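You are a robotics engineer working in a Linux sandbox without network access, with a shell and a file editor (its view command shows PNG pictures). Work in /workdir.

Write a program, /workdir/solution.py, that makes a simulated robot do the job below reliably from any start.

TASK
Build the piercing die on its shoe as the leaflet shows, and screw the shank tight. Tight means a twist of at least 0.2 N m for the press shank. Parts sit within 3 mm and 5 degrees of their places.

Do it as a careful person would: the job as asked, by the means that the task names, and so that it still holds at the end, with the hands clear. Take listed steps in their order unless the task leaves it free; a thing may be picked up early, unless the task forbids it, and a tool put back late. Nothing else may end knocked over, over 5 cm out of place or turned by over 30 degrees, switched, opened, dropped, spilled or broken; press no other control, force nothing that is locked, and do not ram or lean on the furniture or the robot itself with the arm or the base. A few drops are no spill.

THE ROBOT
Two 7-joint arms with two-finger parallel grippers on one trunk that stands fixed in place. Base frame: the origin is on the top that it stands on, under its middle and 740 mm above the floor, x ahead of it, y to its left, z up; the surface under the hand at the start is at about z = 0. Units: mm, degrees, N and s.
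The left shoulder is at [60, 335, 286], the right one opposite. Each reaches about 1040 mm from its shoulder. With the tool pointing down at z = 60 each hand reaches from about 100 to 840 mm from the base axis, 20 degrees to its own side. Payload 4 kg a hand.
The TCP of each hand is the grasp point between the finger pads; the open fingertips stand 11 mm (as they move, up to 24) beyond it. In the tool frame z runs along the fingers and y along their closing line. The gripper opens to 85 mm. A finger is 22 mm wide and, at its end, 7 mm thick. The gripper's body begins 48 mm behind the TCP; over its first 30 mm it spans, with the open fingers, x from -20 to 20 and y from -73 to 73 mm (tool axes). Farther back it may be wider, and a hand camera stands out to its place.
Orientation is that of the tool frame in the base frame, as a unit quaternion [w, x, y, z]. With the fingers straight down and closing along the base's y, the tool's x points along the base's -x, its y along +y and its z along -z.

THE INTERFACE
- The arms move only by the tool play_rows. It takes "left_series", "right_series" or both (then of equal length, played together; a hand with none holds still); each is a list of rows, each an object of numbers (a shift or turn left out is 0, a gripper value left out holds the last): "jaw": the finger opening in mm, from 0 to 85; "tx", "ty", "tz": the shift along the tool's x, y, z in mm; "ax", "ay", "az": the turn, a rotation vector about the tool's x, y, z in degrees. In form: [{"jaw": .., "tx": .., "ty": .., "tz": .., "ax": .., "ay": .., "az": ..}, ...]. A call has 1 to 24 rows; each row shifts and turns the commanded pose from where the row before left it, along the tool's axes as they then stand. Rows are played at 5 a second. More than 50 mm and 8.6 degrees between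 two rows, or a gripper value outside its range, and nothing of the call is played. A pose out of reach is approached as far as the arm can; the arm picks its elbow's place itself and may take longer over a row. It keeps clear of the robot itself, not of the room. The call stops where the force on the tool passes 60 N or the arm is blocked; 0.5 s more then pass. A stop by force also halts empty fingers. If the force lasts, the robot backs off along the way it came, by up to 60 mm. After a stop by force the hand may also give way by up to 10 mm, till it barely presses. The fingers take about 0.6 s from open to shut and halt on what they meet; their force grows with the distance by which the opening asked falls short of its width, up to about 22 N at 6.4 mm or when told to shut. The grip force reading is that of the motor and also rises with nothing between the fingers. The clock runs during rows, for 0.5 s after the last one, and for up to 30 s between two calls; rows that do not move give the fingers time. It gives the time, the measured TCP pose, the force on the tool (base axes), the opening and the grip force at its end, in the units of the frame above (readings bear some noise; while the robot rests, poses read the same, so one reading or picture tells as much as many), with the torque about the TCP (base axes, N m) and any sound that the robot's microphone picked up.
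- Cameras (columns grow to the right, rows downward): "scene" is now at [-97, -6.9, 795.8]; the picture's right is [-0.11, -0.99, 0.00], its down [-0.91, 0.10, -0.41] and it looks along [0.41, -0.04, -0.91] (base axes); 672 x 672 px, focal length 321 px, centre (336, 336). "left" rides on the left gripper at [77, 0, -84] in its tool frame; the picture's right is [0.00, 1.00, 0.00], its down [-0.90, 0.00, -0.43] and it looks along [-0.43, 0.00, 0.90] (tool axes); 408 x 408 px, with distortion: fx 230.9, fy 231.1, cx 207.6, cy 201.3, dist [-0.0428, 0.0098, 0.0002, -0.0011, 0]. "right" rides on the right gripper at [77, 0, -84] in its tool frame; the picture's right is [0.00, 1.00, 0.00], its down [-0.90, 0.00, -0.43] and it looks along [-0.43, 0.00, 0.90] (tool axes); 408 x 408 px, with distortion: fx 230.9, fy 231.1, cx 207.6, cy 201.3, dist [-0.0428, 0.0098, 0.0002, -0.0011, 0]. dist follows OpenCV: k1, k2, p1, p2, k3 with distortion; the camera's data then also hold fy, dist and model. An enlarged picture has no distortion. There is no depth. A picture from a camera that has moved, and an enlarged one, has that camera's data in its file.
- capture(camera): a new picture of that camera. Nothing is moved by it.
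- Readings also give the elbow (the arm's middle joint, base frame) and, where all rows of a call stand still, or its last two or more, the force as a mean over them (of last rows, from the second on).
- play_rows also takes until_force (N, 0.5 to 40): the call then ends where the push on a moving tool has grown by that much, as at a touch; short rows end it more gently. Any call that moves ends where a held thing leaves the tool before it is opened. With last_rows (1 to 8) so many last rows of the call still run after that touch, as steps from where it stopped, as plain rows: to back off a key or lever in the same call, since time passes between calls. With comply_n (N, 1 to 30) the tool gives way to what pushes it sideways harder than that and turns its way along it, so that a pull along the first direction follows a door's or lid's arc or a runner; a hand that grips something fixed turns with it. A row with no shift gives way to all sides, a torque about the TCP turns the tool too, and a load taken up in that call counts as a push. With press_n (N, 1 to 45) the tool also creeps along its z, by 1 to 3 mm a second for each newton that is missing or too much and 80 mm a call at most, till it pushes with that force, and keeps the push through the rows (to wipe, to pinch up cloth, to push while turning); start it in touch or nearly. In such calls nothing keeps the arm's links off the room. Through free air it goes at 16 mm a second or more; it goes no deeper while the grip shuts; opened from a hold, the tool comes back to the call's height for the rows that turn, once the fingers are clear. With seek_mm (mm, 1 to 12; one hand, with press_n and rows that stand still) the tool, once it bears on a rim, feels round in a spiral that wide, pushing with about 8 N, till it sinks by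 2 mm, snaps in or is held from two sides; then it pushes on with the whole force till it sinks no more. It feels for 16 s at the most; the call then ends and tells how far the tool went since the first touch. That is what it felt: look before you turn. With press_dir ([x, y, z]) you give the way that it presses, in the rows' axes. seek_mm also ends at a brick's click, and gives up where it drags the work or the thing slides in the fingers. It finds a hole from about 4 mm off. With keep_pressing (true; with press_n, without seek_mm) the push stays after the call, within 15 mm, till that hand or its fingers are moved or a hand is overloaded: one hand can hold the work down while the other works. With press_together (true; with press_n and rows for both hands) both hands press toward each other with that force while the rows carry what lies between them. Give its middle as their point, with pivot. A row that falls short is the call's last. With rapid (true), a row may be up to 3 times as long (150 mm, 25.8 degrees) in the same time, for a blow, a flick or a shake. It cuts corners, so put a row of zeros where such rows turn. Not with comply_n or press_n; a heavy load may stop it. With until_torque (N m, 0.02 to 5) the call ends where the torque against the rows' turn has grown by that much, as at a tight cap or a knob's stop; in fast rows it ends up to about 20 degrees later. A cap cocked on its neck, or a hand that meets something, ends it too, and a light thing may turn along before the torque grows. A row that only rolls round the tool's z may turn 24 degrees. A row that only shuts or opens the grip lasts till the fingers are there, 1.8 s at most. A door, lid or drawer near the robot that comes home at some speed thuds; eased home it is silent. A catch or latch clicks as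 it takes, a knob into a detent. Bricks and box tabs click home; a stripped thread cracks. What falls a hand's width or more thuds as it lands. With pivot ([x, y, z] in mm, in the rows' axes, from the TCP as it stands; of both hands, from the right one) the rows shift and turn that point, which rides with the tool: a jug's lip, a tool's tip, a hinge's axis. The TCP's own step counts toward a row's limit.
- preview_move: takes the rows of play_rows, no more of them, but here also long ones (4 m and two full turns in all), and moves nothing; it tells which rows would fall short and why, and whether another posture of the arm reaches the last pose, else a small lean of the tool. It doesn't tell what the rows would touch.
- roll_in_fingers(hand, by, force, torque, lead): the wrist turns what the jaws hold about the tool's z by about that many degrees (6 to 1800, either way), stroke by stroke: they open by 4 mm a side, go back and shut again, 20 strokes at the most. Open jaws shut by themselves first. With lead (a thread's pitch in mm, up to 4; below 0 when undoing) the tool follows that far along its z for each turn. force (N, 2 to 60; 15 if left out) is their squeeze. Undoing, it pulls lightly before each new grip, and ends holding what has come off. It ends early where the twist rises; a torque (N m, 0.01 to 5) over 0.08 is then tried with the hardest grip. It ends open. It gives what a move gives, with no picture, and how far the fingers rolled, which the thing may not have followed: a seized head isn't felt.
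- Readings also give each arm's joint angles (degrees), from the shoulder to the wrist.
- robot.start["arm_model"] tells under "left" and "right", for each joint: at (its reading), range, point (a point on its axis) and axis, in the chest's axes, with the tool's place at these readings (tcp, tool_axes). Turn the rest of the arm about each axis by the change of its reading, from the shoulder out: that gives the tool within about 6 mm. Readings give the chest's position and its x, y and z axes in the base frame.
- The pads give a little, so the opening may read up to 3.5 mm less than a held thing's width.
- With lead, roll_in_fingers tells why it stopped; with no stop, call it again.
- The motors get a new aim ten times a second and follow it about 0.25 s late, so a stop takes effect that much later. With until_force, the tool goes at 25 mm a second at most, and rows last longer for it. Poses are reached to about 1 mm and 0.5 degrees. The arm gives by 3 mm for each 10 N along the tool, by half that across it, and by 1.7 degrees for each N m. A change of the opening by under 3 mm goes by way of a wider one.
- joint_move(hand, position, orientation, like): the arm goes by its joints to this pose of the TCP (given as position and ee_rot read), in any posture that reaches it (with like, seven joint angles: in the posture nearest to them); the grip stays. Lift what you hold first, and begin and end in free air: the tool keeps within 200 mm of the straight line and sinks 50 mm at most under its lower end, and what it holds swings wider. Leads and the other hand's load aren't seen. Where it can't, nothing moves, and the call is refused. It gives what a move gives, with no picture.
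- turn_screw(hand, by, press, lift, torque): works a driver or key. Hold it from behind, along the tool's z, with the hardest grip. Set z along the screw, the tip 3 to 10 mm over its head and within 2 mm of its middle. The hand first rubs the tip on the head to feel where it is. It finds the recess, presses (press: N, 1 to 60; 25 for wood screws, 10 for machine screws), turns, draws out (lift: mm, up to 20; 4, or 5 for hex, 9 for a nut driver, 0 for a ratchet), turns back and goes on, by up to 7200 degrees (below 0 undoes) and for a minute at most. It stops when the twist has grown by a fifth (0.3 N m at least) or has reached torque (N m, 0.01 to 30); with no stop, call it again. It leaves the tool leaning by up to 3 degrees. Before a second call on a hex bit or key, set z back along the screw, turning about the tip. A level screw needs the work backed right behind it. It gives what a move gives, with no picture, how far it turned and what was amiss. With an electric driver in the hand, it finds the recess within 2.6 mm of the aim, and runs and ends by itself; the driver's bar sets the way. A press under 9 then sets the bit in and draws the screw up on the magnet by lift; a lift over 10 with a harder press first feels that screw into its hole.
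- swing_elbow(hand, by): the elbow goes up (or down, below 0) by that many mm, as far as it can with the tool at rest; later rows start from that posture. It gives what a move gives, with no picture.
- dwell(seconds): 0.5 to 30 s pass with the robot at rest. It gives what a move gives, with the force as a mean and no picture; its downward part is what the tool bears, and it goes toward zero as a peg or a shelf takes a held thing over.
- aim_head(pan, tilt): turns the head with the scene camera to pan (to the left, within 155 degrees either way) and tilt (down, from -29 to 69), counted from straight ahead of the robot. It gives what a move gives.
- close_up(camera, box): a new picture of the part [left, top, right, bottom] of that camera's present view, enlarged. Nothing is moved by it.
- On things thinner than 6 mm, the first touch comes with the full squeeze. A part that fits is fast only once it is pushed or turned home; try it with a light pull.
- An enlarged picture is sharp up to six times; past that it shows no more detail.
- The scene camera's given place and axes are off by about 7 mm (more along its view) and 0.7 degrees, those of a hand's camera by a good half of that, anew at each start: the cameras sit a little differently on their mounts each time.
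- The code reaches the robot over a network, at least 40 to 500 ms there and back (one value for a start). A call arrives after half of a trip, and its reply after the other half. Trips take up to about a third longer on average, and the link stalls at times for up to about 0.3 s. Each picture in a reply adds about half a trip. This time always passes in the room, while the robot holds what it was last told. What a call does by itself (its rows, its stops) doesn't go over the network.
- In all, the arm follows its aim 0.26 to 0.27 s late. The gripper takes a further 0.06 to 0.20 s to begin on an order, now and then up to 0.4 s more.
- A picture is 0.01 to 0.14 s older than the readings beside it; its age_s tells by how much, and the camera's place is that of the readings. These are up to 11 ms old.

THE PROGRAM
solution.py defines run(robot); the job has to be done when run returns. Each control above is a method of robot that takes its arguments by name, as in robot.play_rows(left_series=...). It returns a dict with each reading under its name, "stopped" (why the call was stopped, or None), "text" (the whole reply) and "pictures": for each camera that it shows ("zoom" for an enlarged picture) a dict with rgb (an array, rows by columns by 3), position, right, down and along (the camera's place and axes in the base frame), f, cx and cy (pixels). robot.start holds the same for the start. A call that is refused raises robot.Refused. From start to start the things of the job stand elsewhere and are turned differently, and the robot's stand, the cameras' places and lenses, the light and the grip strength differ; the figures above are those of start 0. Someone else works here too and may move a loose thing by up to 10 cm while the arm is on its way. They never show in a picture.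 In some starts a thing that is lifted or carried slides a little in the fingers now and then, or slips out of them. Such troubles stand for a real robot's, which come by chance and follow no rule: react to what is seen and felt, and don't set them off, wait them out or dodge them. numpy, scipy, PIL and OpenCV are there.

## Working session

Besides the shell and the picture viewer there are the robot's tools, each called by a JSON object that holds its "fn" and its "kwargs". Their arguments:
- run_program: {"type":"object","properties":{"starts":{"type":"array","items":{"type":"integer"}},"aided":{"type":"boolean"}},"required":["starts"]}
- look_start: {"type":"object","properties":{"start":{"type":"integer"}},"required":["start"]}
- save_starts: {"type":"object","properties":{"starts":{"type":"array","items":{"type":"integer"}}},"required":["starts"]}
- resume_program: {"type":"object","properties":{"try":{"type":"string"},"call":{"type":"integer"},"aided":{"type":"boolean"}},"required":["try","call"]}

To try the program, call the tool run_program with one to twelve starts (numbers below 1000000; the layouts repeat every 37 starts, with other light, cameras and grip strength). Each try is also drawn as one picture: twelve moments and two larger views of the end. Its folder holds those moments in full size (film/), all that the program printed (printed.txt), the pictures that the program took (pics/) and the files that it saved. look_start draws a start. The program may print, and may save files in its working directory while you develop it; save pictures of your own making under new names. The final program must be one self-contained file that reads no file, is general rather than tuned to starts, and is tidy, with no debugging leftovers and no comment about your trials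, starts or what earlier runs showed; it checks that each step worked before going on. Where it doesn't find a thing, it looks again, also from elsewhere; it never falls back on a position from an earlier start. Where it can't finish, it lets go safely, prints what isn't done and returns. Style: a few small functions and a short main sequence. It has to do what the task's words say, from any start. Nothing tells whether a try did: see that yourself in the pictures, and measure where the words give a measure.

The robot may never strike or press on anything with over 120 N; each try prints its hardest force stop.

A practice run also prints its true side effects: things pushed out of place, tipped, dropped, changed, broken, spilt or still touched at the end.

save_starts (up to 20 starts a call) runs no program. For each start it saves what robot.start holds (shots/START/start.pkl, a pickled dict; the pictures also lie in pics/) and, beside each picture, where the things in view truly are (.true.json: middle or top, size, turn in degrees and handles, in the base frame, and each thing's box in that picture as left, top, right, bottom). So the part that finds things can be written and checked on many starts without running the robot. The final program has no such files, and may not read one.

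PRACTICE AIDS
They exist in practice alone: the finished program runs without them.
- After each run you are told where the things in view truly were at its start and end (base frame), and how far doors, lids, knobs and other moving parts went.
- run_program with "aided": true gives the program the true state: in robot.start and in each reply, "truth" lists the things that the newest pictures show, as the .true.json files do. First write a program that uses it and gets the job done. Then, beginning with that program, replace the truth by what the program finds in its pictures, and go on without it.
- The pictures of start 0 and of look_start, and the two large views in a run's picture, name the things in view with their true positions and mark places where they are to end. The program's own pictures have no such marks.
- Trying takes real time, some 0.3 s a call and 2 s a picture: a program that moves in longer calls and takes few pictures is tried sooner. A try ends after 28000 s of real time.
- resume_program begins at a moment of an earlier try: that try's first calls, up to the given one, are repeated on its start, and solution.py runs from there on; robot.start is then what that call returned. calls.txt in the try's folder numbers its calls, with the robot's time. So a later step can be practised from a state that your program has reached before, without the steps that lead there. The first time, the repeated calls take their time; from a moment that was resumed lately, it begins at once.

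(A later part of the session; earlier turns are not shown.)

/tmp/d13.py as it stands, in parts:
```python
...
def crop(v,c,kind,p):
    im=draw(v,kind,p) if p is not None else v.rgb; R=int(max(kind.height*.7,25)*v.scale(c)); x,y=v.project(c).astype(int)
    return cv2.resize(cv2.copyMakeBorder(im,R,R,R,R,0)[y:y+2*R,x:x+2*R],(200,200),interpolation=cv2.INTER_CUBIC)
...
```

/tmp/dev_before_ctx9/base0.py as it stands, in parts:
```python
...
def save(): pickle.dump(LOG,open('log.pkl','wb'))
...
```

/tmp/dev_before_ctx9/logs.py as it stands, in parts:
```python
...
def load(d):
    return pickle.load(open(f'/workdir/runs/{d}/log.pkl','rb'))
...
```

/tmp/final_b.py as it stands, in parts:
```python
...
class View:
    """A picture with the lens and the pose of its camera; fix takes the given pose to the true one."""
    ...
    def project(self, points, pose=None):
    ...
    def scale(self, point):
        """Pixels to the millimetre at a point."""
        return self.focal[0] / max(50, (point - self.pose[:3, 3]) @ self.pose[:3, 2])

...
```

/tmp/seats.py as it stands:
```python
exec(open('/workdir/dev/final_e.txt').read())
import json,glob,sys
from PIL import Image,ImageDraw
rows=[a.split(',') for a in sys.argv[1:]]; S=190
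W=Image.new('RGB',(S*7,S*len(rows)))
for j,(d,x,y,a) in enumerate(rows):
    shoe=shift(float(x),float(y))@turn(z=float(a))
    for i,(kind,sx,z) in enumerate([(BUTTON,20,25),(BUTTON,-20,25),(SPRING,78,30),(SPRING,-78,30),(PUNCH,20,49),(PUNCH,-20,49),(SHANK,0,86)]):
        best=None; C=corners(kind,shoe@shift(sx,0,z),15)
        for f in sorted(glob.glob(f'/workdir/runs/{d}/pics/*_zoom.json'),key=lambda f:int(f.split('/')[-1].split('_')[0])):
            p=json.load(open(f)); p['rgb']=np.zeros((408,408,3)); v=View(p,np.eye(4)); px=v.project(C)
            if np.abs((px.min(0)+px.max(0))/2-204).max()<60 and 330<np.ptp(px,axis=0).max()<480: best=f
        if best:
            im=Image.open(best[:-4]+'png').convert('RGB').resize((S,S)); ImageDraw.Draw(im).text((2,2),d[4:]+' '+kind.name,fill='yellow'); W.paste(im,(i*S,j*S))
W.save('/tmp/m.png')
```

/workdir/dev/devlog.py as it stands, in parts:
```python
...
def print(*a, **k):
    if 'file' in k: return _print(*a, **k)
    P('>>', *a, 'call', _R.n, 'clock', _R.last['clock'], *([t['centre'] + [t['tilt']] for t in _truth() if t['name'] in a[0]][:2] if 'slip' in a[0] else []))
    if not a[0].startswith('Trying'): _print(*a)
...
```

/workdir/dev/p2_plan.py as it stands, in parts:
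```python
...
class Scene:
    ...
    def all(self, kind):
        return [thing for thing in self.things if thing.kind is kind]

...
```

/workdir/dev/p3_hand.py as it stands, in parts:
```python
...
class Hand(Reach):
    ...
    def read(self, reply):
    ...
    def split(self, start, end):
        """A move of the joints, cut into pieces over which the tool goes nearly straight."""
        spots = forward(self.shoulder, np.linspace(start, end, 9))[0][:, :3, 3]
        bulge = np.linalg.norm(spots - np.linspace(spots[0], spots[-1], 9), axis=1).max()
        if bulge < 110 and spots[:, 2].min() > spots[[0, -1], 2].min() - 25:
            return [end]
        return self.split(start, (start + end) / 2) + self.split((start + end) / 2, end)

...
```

View /tmp/m.png

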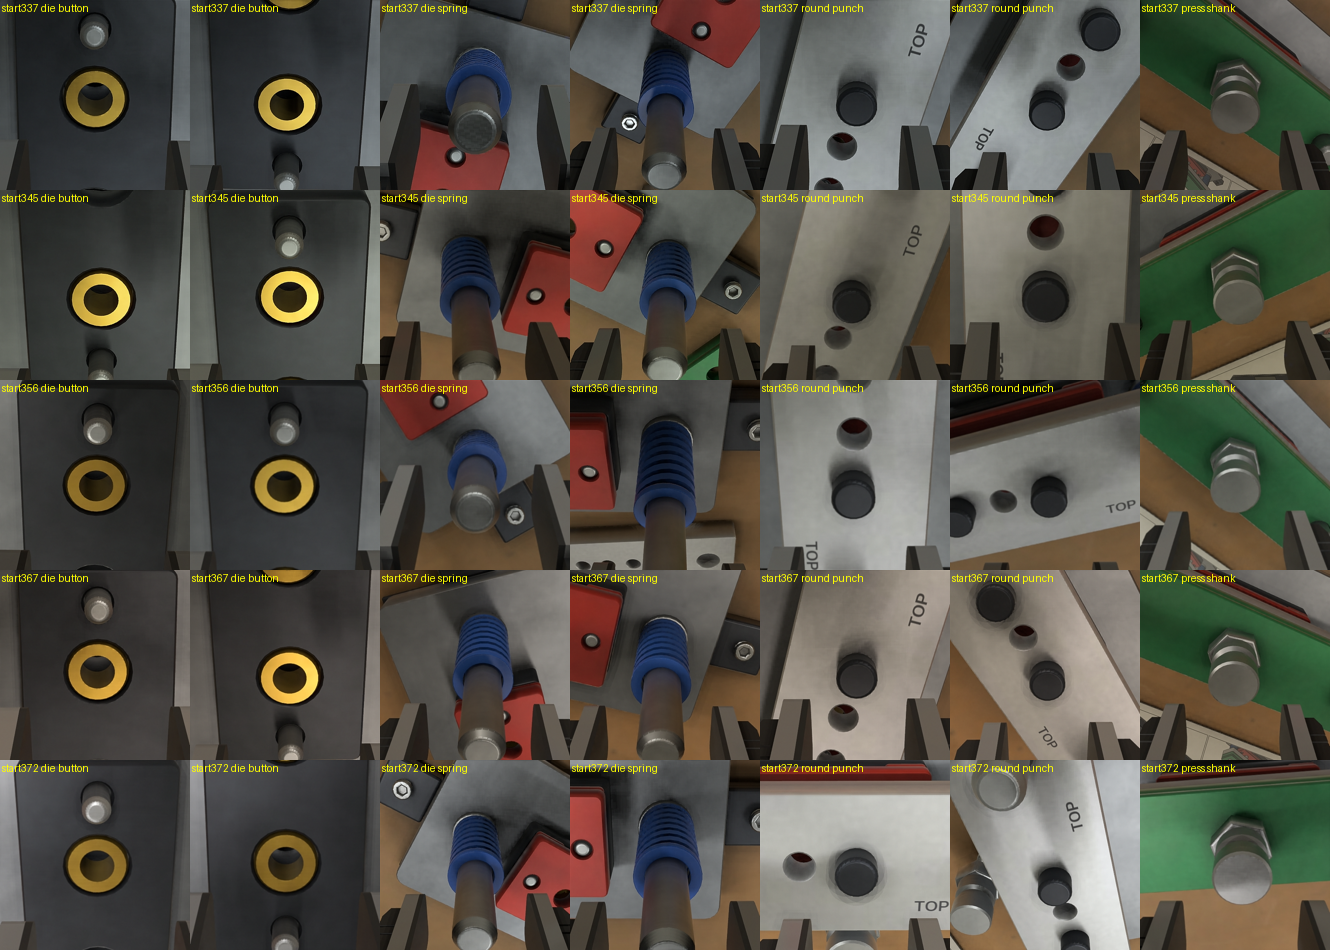

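{"fn": "run_program", "kwargs": {"starts": [402,418,433,436,442,462]}}

```text
start 402: the program ran to its end; ended at 896 s after 466 calls; force stops 0; side effects: none; picture: runs/037_start402/film.png
truly, at the start (base frame, mm): guide pillar middle [400.0, 249.0, 74.0], turned -85.0 degrees; die button middle [206.0, -139.0, 8.0], turned 93.0 degrees; die spring middle [245.0, -266.0, 25.0], turned -36.0 degrees; round punch middle [332.0, 179.0, 6.0], turned 92.0 degrees; guide pillar middle [404.0, 204.0, 74.0], turned -85.0 degrees; die button middle [136.0, 159.0, 8.0], turned -80.0 degrees; die spring middle [517.0, -479.0, 25.0], turned -76.0 degrees; round punch middle [254.0, 85.0, 29.0], turned -121.0 degrees; die block middle [280.0, -10.0, 8.0], turned 179.0 degrees; stripper bridge middle [155.0, 9.0, 7.0], turned -87.0 degrees; punch plate middle [188.0, -476.0, 8.0], turned 122.0 degrees; top plate middle [374.0, -470.0, 8.0], turned -88.0 degrees; press shank middle [259.0, -94.0, 34.0], turned -170.0 degrees; pillar holder middle [405.0, 189.0, 17.0], turned -85.0 degrees; shank holder middle [475.0, -400.0, 17.0], turned -90.0 degrees; leaflet middle [611.0, -54.0, 133.0], turned -93.0 degrees
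truly, at the end (base frame, mm): guide pillar middle [390.0, -218.0, 66.0], turned -70.0 degrees; round punch middle [390.0, -160.0, 78.0], turned -156.0 degrees; guide pillar middle [390.0, -62.0, 66.0], turned -71.0 degrees; die spring middle [389.0, -218.0, 55.0], turned -75.0 degrees; round punch middle [390.0, -120.0, 78.0], turned -164.0 degrees; die block middle [390.0, -140.0, 33.0], turned 90.0 degrees; stripper bridge middle [390.0, -140.0, 48.0], turned -90.0 degrees; punch plate middle [390.0, -140.0, 88.0], turned 90.0 degrees; top plate middle [390.0, -140.0, 104.0], turned -90.0 degrees; press shank middle [390.0, -140.0, 120.0], turned 146.0 degrees; leaflet middle [611.0, -54.0, 133.0], turned -93.0 degrees; shank holder middle [475.0, -400.0, 17.0], turned -90.0 degrees; pillar holder middle [405.0, 189.0, 17.0], turned -85.0 degrees
The die is built and its shank is tight.

start 418: the program ran to its end; ended at 1138 s after 569 calls; force stops 0; side effects: none; picture: runs/037_start418/film.png
truly, at the start (base frame, mm): guide pillar middle [243.0, 154.0, 74.0], turned 1.0 degrees; die button middle [306.0, -141.0, 8.0], turned -107.0 degrees; die spring middle [416.0, -175.0, 25.0], turned -31.0 degrees; round punch middle [432.0, 138.0, 29.0], turned -143.0 degrees; guide pillar middle [288.0, 155.0, 74.0], turned 1.0 degrees; die button middle [636.0, -65.0, 8.0], turned -100.0 degrees; die spring middle [816.0, 55.0, 25.0], turned 167.0 degrees; round punch middle [469.0, -1.0, 29.0], turned -177.0 degrees; die block middle [345.0, -22.0, 8.0], turned -131.0 degrees; stripper bridge middle [134.0, 83.0, 7.0], turned -80.0 degrees; punch plate middle [778.0, -115.0, 8.0], turned -40.0 degrees; top plate middle [981.0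, 124.0, 8.0], turned -73.0 degrees; press shank middle [550.0, -34.0, 34.0], turned 138.0 degrees; leaflet middle [561.0, 325.0, 133.0], turned 0.0 degrees; pillar holder middle [303.0, 155.0, 17.0], turned 1.0 degrees
truly, at the end (base frame, mm): guide pillar middle [512.0, 90.0, 66.0], turned -43.0 degrees; die spring middle [512.0, 90.0, 55.0], turned -59.0 degrees; round punch middle [570.0, 90.0, 78.0], turned -129.0 degrees; guide pillar middle [668.0, 90.0, 66.0], turned 4.0 degrees; die button middle [610.0, 90.0, 33.0], turned -75.0 degrees; die spring middle [669.0, 90.0, 55.0], turned 180.0 degrees; round punch middle [610.0, 90.0, 78.0], turned -154.0 degrees; die block middle [590.0, 90.0, 33.0], turned -180.0 degrees; stripper bridge middle [590.0, 90.0, 48.0], turned 180.0 degrees; punch plate middle [590.0, 90.0, 88.0], turned 0.0 degrees; top plate middle [590.0, 90.0, 104.0], turned 0.0 degrees; press shank middle [590.0, 90.0, 120.0], turned 156.0 degrees; leaflet middle [561.0, 325.0, 133.0], turned 0.0 degrees; shank holder middle [850.0, 175.0, 17.0], turned 0.0 degrees; pillar holder middle [303.0, 155.0, 17.0], turned 1.0 degrees
Trying again: the stripper bridge slipped out of the fingers.
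Trying again: the guide pillar slipped out of the fingers.
Trying again: the top plate is not where it was.
Trying again: the top plate is not where it was.
The die is built and its shank is tight.

start 433: the program ran to its end; ended at 761 s after 477 calls; force stops 0; side effects: none; picture: runs/037_start433/film.png
truly, at the start (base frame, mm): guide pillar middle [333.0, 380.0, 74.0], turned -83.0 degrees; die button middle [163.0, -91.0, 8.0], turned 175.0 degrees; die spring middle [146.0, 99.0, 25.0], turned 35.0 degrees; round punch middle [259.0, 321.0, 29.0], turned 65.0 degrees; guide pillar middle [339.0, 335.0, 74.0], turned -83.0 degrees; die button middle [381.0, 65.0, 8.0], turned 111.0 degrees; die spring middle [130.0, 14.0, 25.0], turned -160.0 degrees; round punch middle [214.0, 506.0, 29.0], turned -169.0 degrees; die block middle [-40.0, 225.0, 8.0], turned -21.0 degrees; stripper bridge middle [477.0, 377.0, 7.0], turned 48.0 degrees; punch plate middle [32.0, -155.0, 8.0], turned -20.0 degrees; top plate middle [258.0, -255.0, 8.0], turned -113.0 degrees; press shank middle [453.0, -283.0, 34.0], turned -98.0 degrees; leaflet middle [524.0, 60.0, 133.0], turned -90.0 degrees; pillar holder middle [341.0, 320.0, 17.0], turned -83.0 degrees; shank holder middle [375.0, -200.0, 17.0], turned -90.0 degrees
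truly, at the end (base frame, mm): guide pillar middle [290.0, -18.0, 66.0], turned 157.0 degrees; round punch middle [290.0, 80.0, 78.0], turned 63.0 degrees; guide pillar middle [290.0, 138.0, 66.0], turned -98.0 degrees; die button middle [290.0, 79.0, 33.0], turned 38.0 degrees; round punch middle [290.0, 40.0, 78.0], turned -169.0 degrees; die block middle [290.0, 60.0, 33.0], turned -90.0 degrees; stripper bridge middle [290.0, 60.0, 48.0], turned -90.0 degrees; punch plate middle [290.0, 60.0, 88.0], turned 90.0 degrees; top plate middle [290.0, 60.0, 104.0], turned 90.0 degrees; press shank middle [290.0, 60.0, 120.0], turned -5.0 degrees; leaflet middle [524.0, 60.0, 133.0], turned -90.0 degrees; pillar holder middle [340.0, 320.0, 17.0], turned -83.0 degrees; shank holder middle [375.0, -200.0, 17.0], turned -90.0 degrees
Trying again: the die button is not where it was.
The die is built and its shank is tight.

start 436: the program ran to its end; ended at 1114 s after 634 calls; force stops 0; side effects: none; picture: runs/037_start436/film.png
truly, at the start (base frame, mm): guide pillar middle [212.0, 140.0, 74.0], turned 3.0 degrees; die button middle [455.0, 4.0, 8.0], turned 107.0 degrees; die spring middle [652.0, -5.0, 25.0], turned 158.0 degrees; round punch middle [301.0, 5.0, 29.0], turned -166.0 degrees; guide pillar middle [257.0, 142.0, 74.0], turned 3.0 degrees; die button middle [547.0, 192.0, 8.0], turned -69.0 degrees; die spring middle [962.0, 39.0, 25.0], turned -46.0 degrees; round punch middle [295.0, 368.0, 29.0], turned 58.0 degrees; die block middle [532.0, -108.0, 8.0], turned 176.0 degrees; stripper bridge middle [406.0, -164.0, 7.0], turned 61.0 degrees; punch plate middle [770.0, -162.0, 8.0], turned 14.0 degrees; top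 plate middle [957.0, 212.0, 8.0], turned -102.0 degrees; press shank middle [678.0, 182.0, 34.0], turned -117.0 degrees; leaflet middle [590.0, 324.0, 133.0], turned 0.0 degrees; pillar holder middle [272.0, 143.0, 17.0], turned 3.0 degrees
truly, at the end (base frame, mm): guide pillar middle [512.0, 90.0, 66.0], turned 3.0 degrees; die button middle [570.0, 90.0, 33.0], turned 74.0 degrees; die spring middle [668.0, 89.0, 55.0], turned 165.0 degrees; round punch middle [570.0, 90.0, 78.0], turned 70.0 degrees; guide pillar middle [668.0, 90.0, 66.0], turned 3.0 degrees; die button middle [610.0, 90.0, 33.0], turned -146.0 degrees; die spring middle [511.0, 90.0, 55.0], turned 11.0 degrees; round punch middle [610.0, 91.0, 78.0], turned -11.0 degrees; die block middle [590.0, 90.0, 33.0], turned -180.0 degrees; stripper bridge middle [590.0, 90.0, 48.0], turned 0.0 degrees; punch plate middle [590.0, 90.0, 88.0], turned 0.0 degrees; top plate middle [590.0, 90.0, 104.0], turned 180.0 degrees; press shank middle [590.0, 90.0, 120.0], turned -145.0 degrees; leaflet middle [590.0, 324.0, 133.0], turned 0.0 degrees; shank holder middle [850.0, 175.0, 17.0], turned 0.0 degrees; pillar holder middle [272.0, 142.0, 17.0], turned 3.0 degrees
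Trying again: the die block slipped out of the fingers.
Trying again: the round punch slipped out of the fingers.
Trying again: the round punch slipped out of the fingers.
The die is built and its shank is tight.

start 442: the program ran to its end; ended at 689 s after 447 calls; force stops 0; side effects: none; picture: runs/037_start442/film.png
truly, at the start (base frame, mm): guide pillar middle [414.0, 285.0, 74.0], turned -94.0 degrees; die button middle [194.0, 70.0, 8.0], turned -16.0 degrees; die spring middle [266.0, -128.0, 25.0], turned -157.0 degrees; round punch middle [433.0, -43.0, 29.0], turned 108.0 degrees; guide pillar middle [411.0, 240.0, 74.0], turned -94.0 degrees; die button middle [153.0, 37.0, 8.0], turned 110.0 degrees; die spring middle [260.0, 56.0, 25.0], turned 101.0 degrees; round punch middle [408.0, 64.0, 29.0], turned -117.0 degrees; die block middle [175.0, -89.0, 8.0], turned 8.0 degrees; stripper bridge middle [270.0, 168.0, 7.0], turned -81.0 degrees; punch plate middle [67.0, -192.0, 8.0], turned 168.0 degrees; top plate middle [334.0, -385.0, 8.0], turned -89.0 degrees; press shank middle [253.0, -358.0, 34.0], turned 147.0 degrees; pillar holder middle [410.0, 225.0, 17.0], turned -94.0 degrees; leaflet middle [574.0, -90.0, 133.0], turned -90.0 degrees; shank holder middle [425.0, -350.0, 17.0], turned -90.0 degrees
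truly, at the end (base frame, mm): guide pillar middle [340.0, -168.0, 66.0], turned 176.0 degrees; round punch middle [340.0, -70.0, 78.0], turned 108.0 degrees; guide pillar middle [340.0, -12.0, 66.0], turned -94.0 degrees; die spring middle [340.0, -12.0, 55.0], turned 81.0 degrees; round punch middle [339.0, -110.0, 78.0], turned -125.0 degrees; die block middle [340.0, -90.0, 33.0], turned 90.0 degrees; stripper bridge middle [340.0, -90.0, 48.0], turned -90.0 degrees; punch plate middle [340.0, -90.0, 88.0], turned -90.0 degrees; top plate middle [340.0, -90.0, 104.0], turned -90.0 degrees; press shank middle [340.0, -90.0, 120.0], turned 133.0 degrees; leaflet middle [574.0, -90.0, 133.0], turned -90.0 degrees; shank holder middle [425.0, -350.0, 17.0], turned -90.0 degrees; pillar holder middle [410.0, 225.0, 17.0], turned -94.0 degrees
The die is built and its shank is tight.

start 462: the program ran to its end; ended at 5217 s after 2096 calls; force stops 0; side effects: none; picture: runs/037_start462/film.png
truly, at the start (base frame, mm): guide pillar middle [287.0, 315.0, 74.0], turned -83.0 degrees; die button middle [99.0, -192.0, 8.0], turned 59.0 degrees; die spring middle [313.0, -215.0, 25.0], turned 139.0 degrees; round punch middle [401.0, 71.0, 29.0], turned -91.0 degrees; guide pillar middle [292.0, 270.0, 74.0], turned -83.0 degrees; die button middle [204.0, 336.0, 8.0], turned 65.0 degrees; die spring middle [190.0, 96.0, 25.0], turned -157.0 degrees; round punch middle [432.0, 108.0, 29.0], turned 169.0 degrees; die block middle [530.0, 359.0, 8.0], turned -75.0 degrees; stripper bridge middle [335.0, 464.0, 7.0], turned 1.0 degrees; punch plate middle [225.0, -283.0, 8.0], turned -97.0 degrees; top plate middle [439.0, -370.0,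 8.0], turned -155.0 degrees; press shank middle [392.0, -203.0, 34.0], turned 8.0 degrees; leaflet middle [572.0, 34.0, 133.0], turned -88.0 degrees; pillar holder middle [294.0, 256.0, 17.0], turned -83.0 degrees; shank holder middle [425.0, -250.0, 17.0], turned -90.0 degrees
truly, at the end (base frame, mm): guide pillar middle [340.0, -68.0, 66.0], turned -82.0 degrees; die spring middle [339.0, -67.0, 55.0], turned 134.0 degrees; round punch middle [340.0, 29.0, 78.0], turned -91.0 degrees; guide pillar middle [340.0, 88.0, 66.0], turned -128.0 degrees; die spring middle [339.0, 87.0, 55.0], turned -123.0 degrees; round punch middle [409.0, 91.0, 20.0], turned 143.0 degrees; die block middle [340.0, 10.0, 33.0], turned -90.0 degrees; stripper bridge middle [340.0, 10.0, 48.0], turned -90.0 degrees; punch plate middle [340.0, 10.0, 88.0], turned -90.0 degrees; top plate middle [439.0, -370.0, 8.0], turned -155.0 degrees; press shank middle [392.0, -203.0, 34.0], turned 8.0 degrees; pillar holder middle [294.0, 256.0, 17.0], turned -83.0 degrees; leaflet middle [572.0, 34.0, 133.0], turned -88.0 degrees
Trying again: the die block is not where it was.
Trying again: the round punch slipped out of the fingers.
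Trying again: the round punch is not where it was.
Trying again: the jaws missed the round punch.
Trying again: the jaws missed the round punch.
Trying again: no hand can get at the round punch.
Trying again: the round punch is not where it was.
Trying again: the round punch is not where it was.
Trying again: the jaws missed the round punch.
Trying again: the round punch has moved.
Trying again: the jaws missed the round punch.
Trying again: the round punch is not where it was.
Trying again: the round punch is not where it was.
Trying again: the round punch is not where it was.
Trying again: the jaws missed the round punch.
Trying again: the round punch is not where it was.
Trying again: the jaws missed the round punch.
Trying again: the round punch is not where it was.
Trying again: the jaws missed the round punch.
Stopped: the round punch could not be seated. Not done: round punch, top plate, press shank, tightening the shank
```

```bash
cd /workdir; cmp solution.py runs/037_start462/solution.py && cmp solution.py runs/036_start337/solution.py && echo same; grep -n "open(\|pickle\|truth" solution.py; timeout 100 python3 /tmp/seats.py 037_start402,390,-140,90 037_start418,590,90,0 037_start433,290,60,90 037_start442,340,-90,90
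```

```text
same
```

View /tmp/m.png

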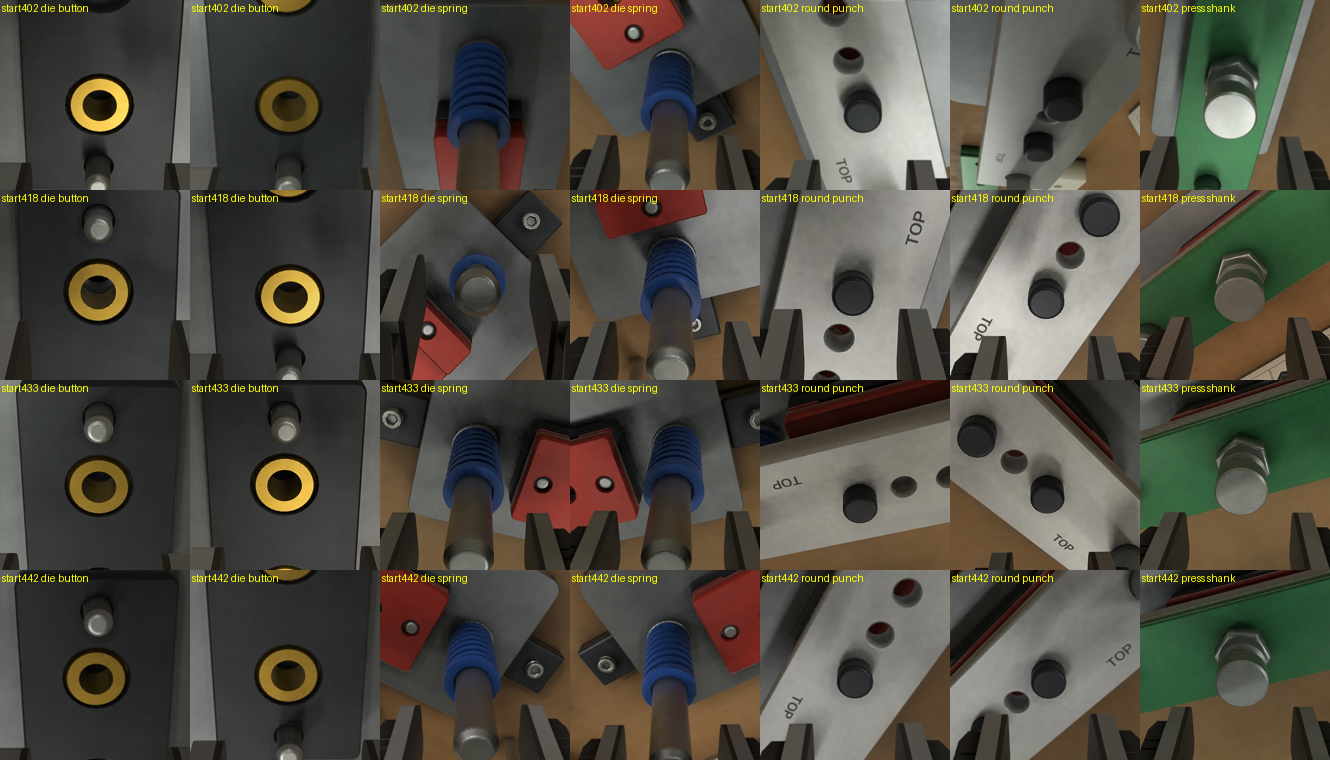

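```bash
cd /workdir; cat > /tmp/p462.py <<'E'
exec(open('/workdir/dev/final_e.txt').read())
import json,glob
from PIL import Image
C=[]
for f in glob.glob('/workdir/runs/037_start462/pics/*_zoom.json'):
    n=int(f.split('/')[-1].split('_')[0])
    p=json.load(open(f)); p['rgb']=np.zeros((408,408,3),np.uint8); v=View(p,np.eye(4)); P=np.array([409,91,20.]); px=v.project(P[None])[0]
    if n>480 and p['position'][2]<600 and (px>50).all() and (px<358).all(): C.append((n,f,px,v.scale(P)))
C.sort(key=lambda c:c[0]); print(len(C)); C=C[::max(1,len(C)//12)][:12]
W=Image.new('RGB',(1200,400))
for k,(n,f,px,s) in enumerate(C):
    r=60*s; W.paste(Image.open(f[:-4]+'png').crop((px[0]-r,px[1]-r,px[0]+r,px[1]+r)).resize((200,200)),(k%6*200,k//6*200))
W.save('/tmp/m2.png')
E
timeout 100 python3 /tmp/p462.py
```

```text
106
```

View /tmp/m2.png

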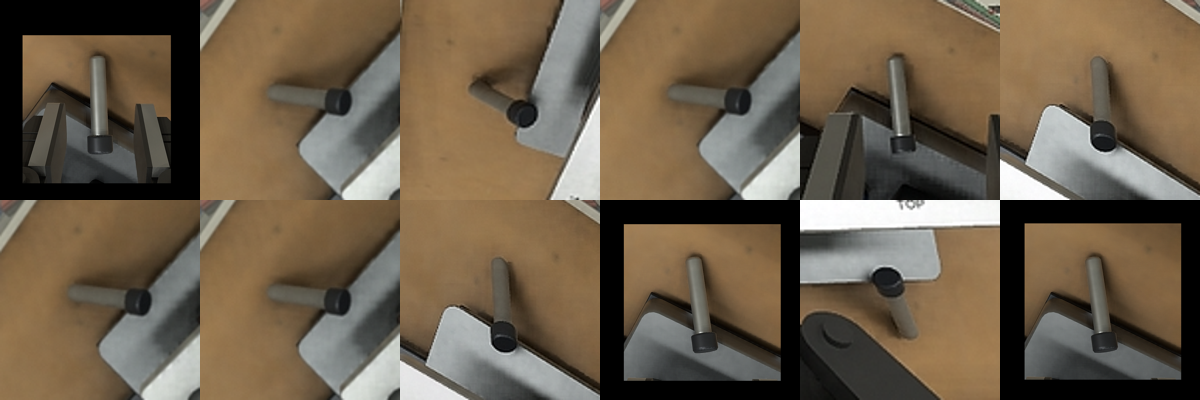

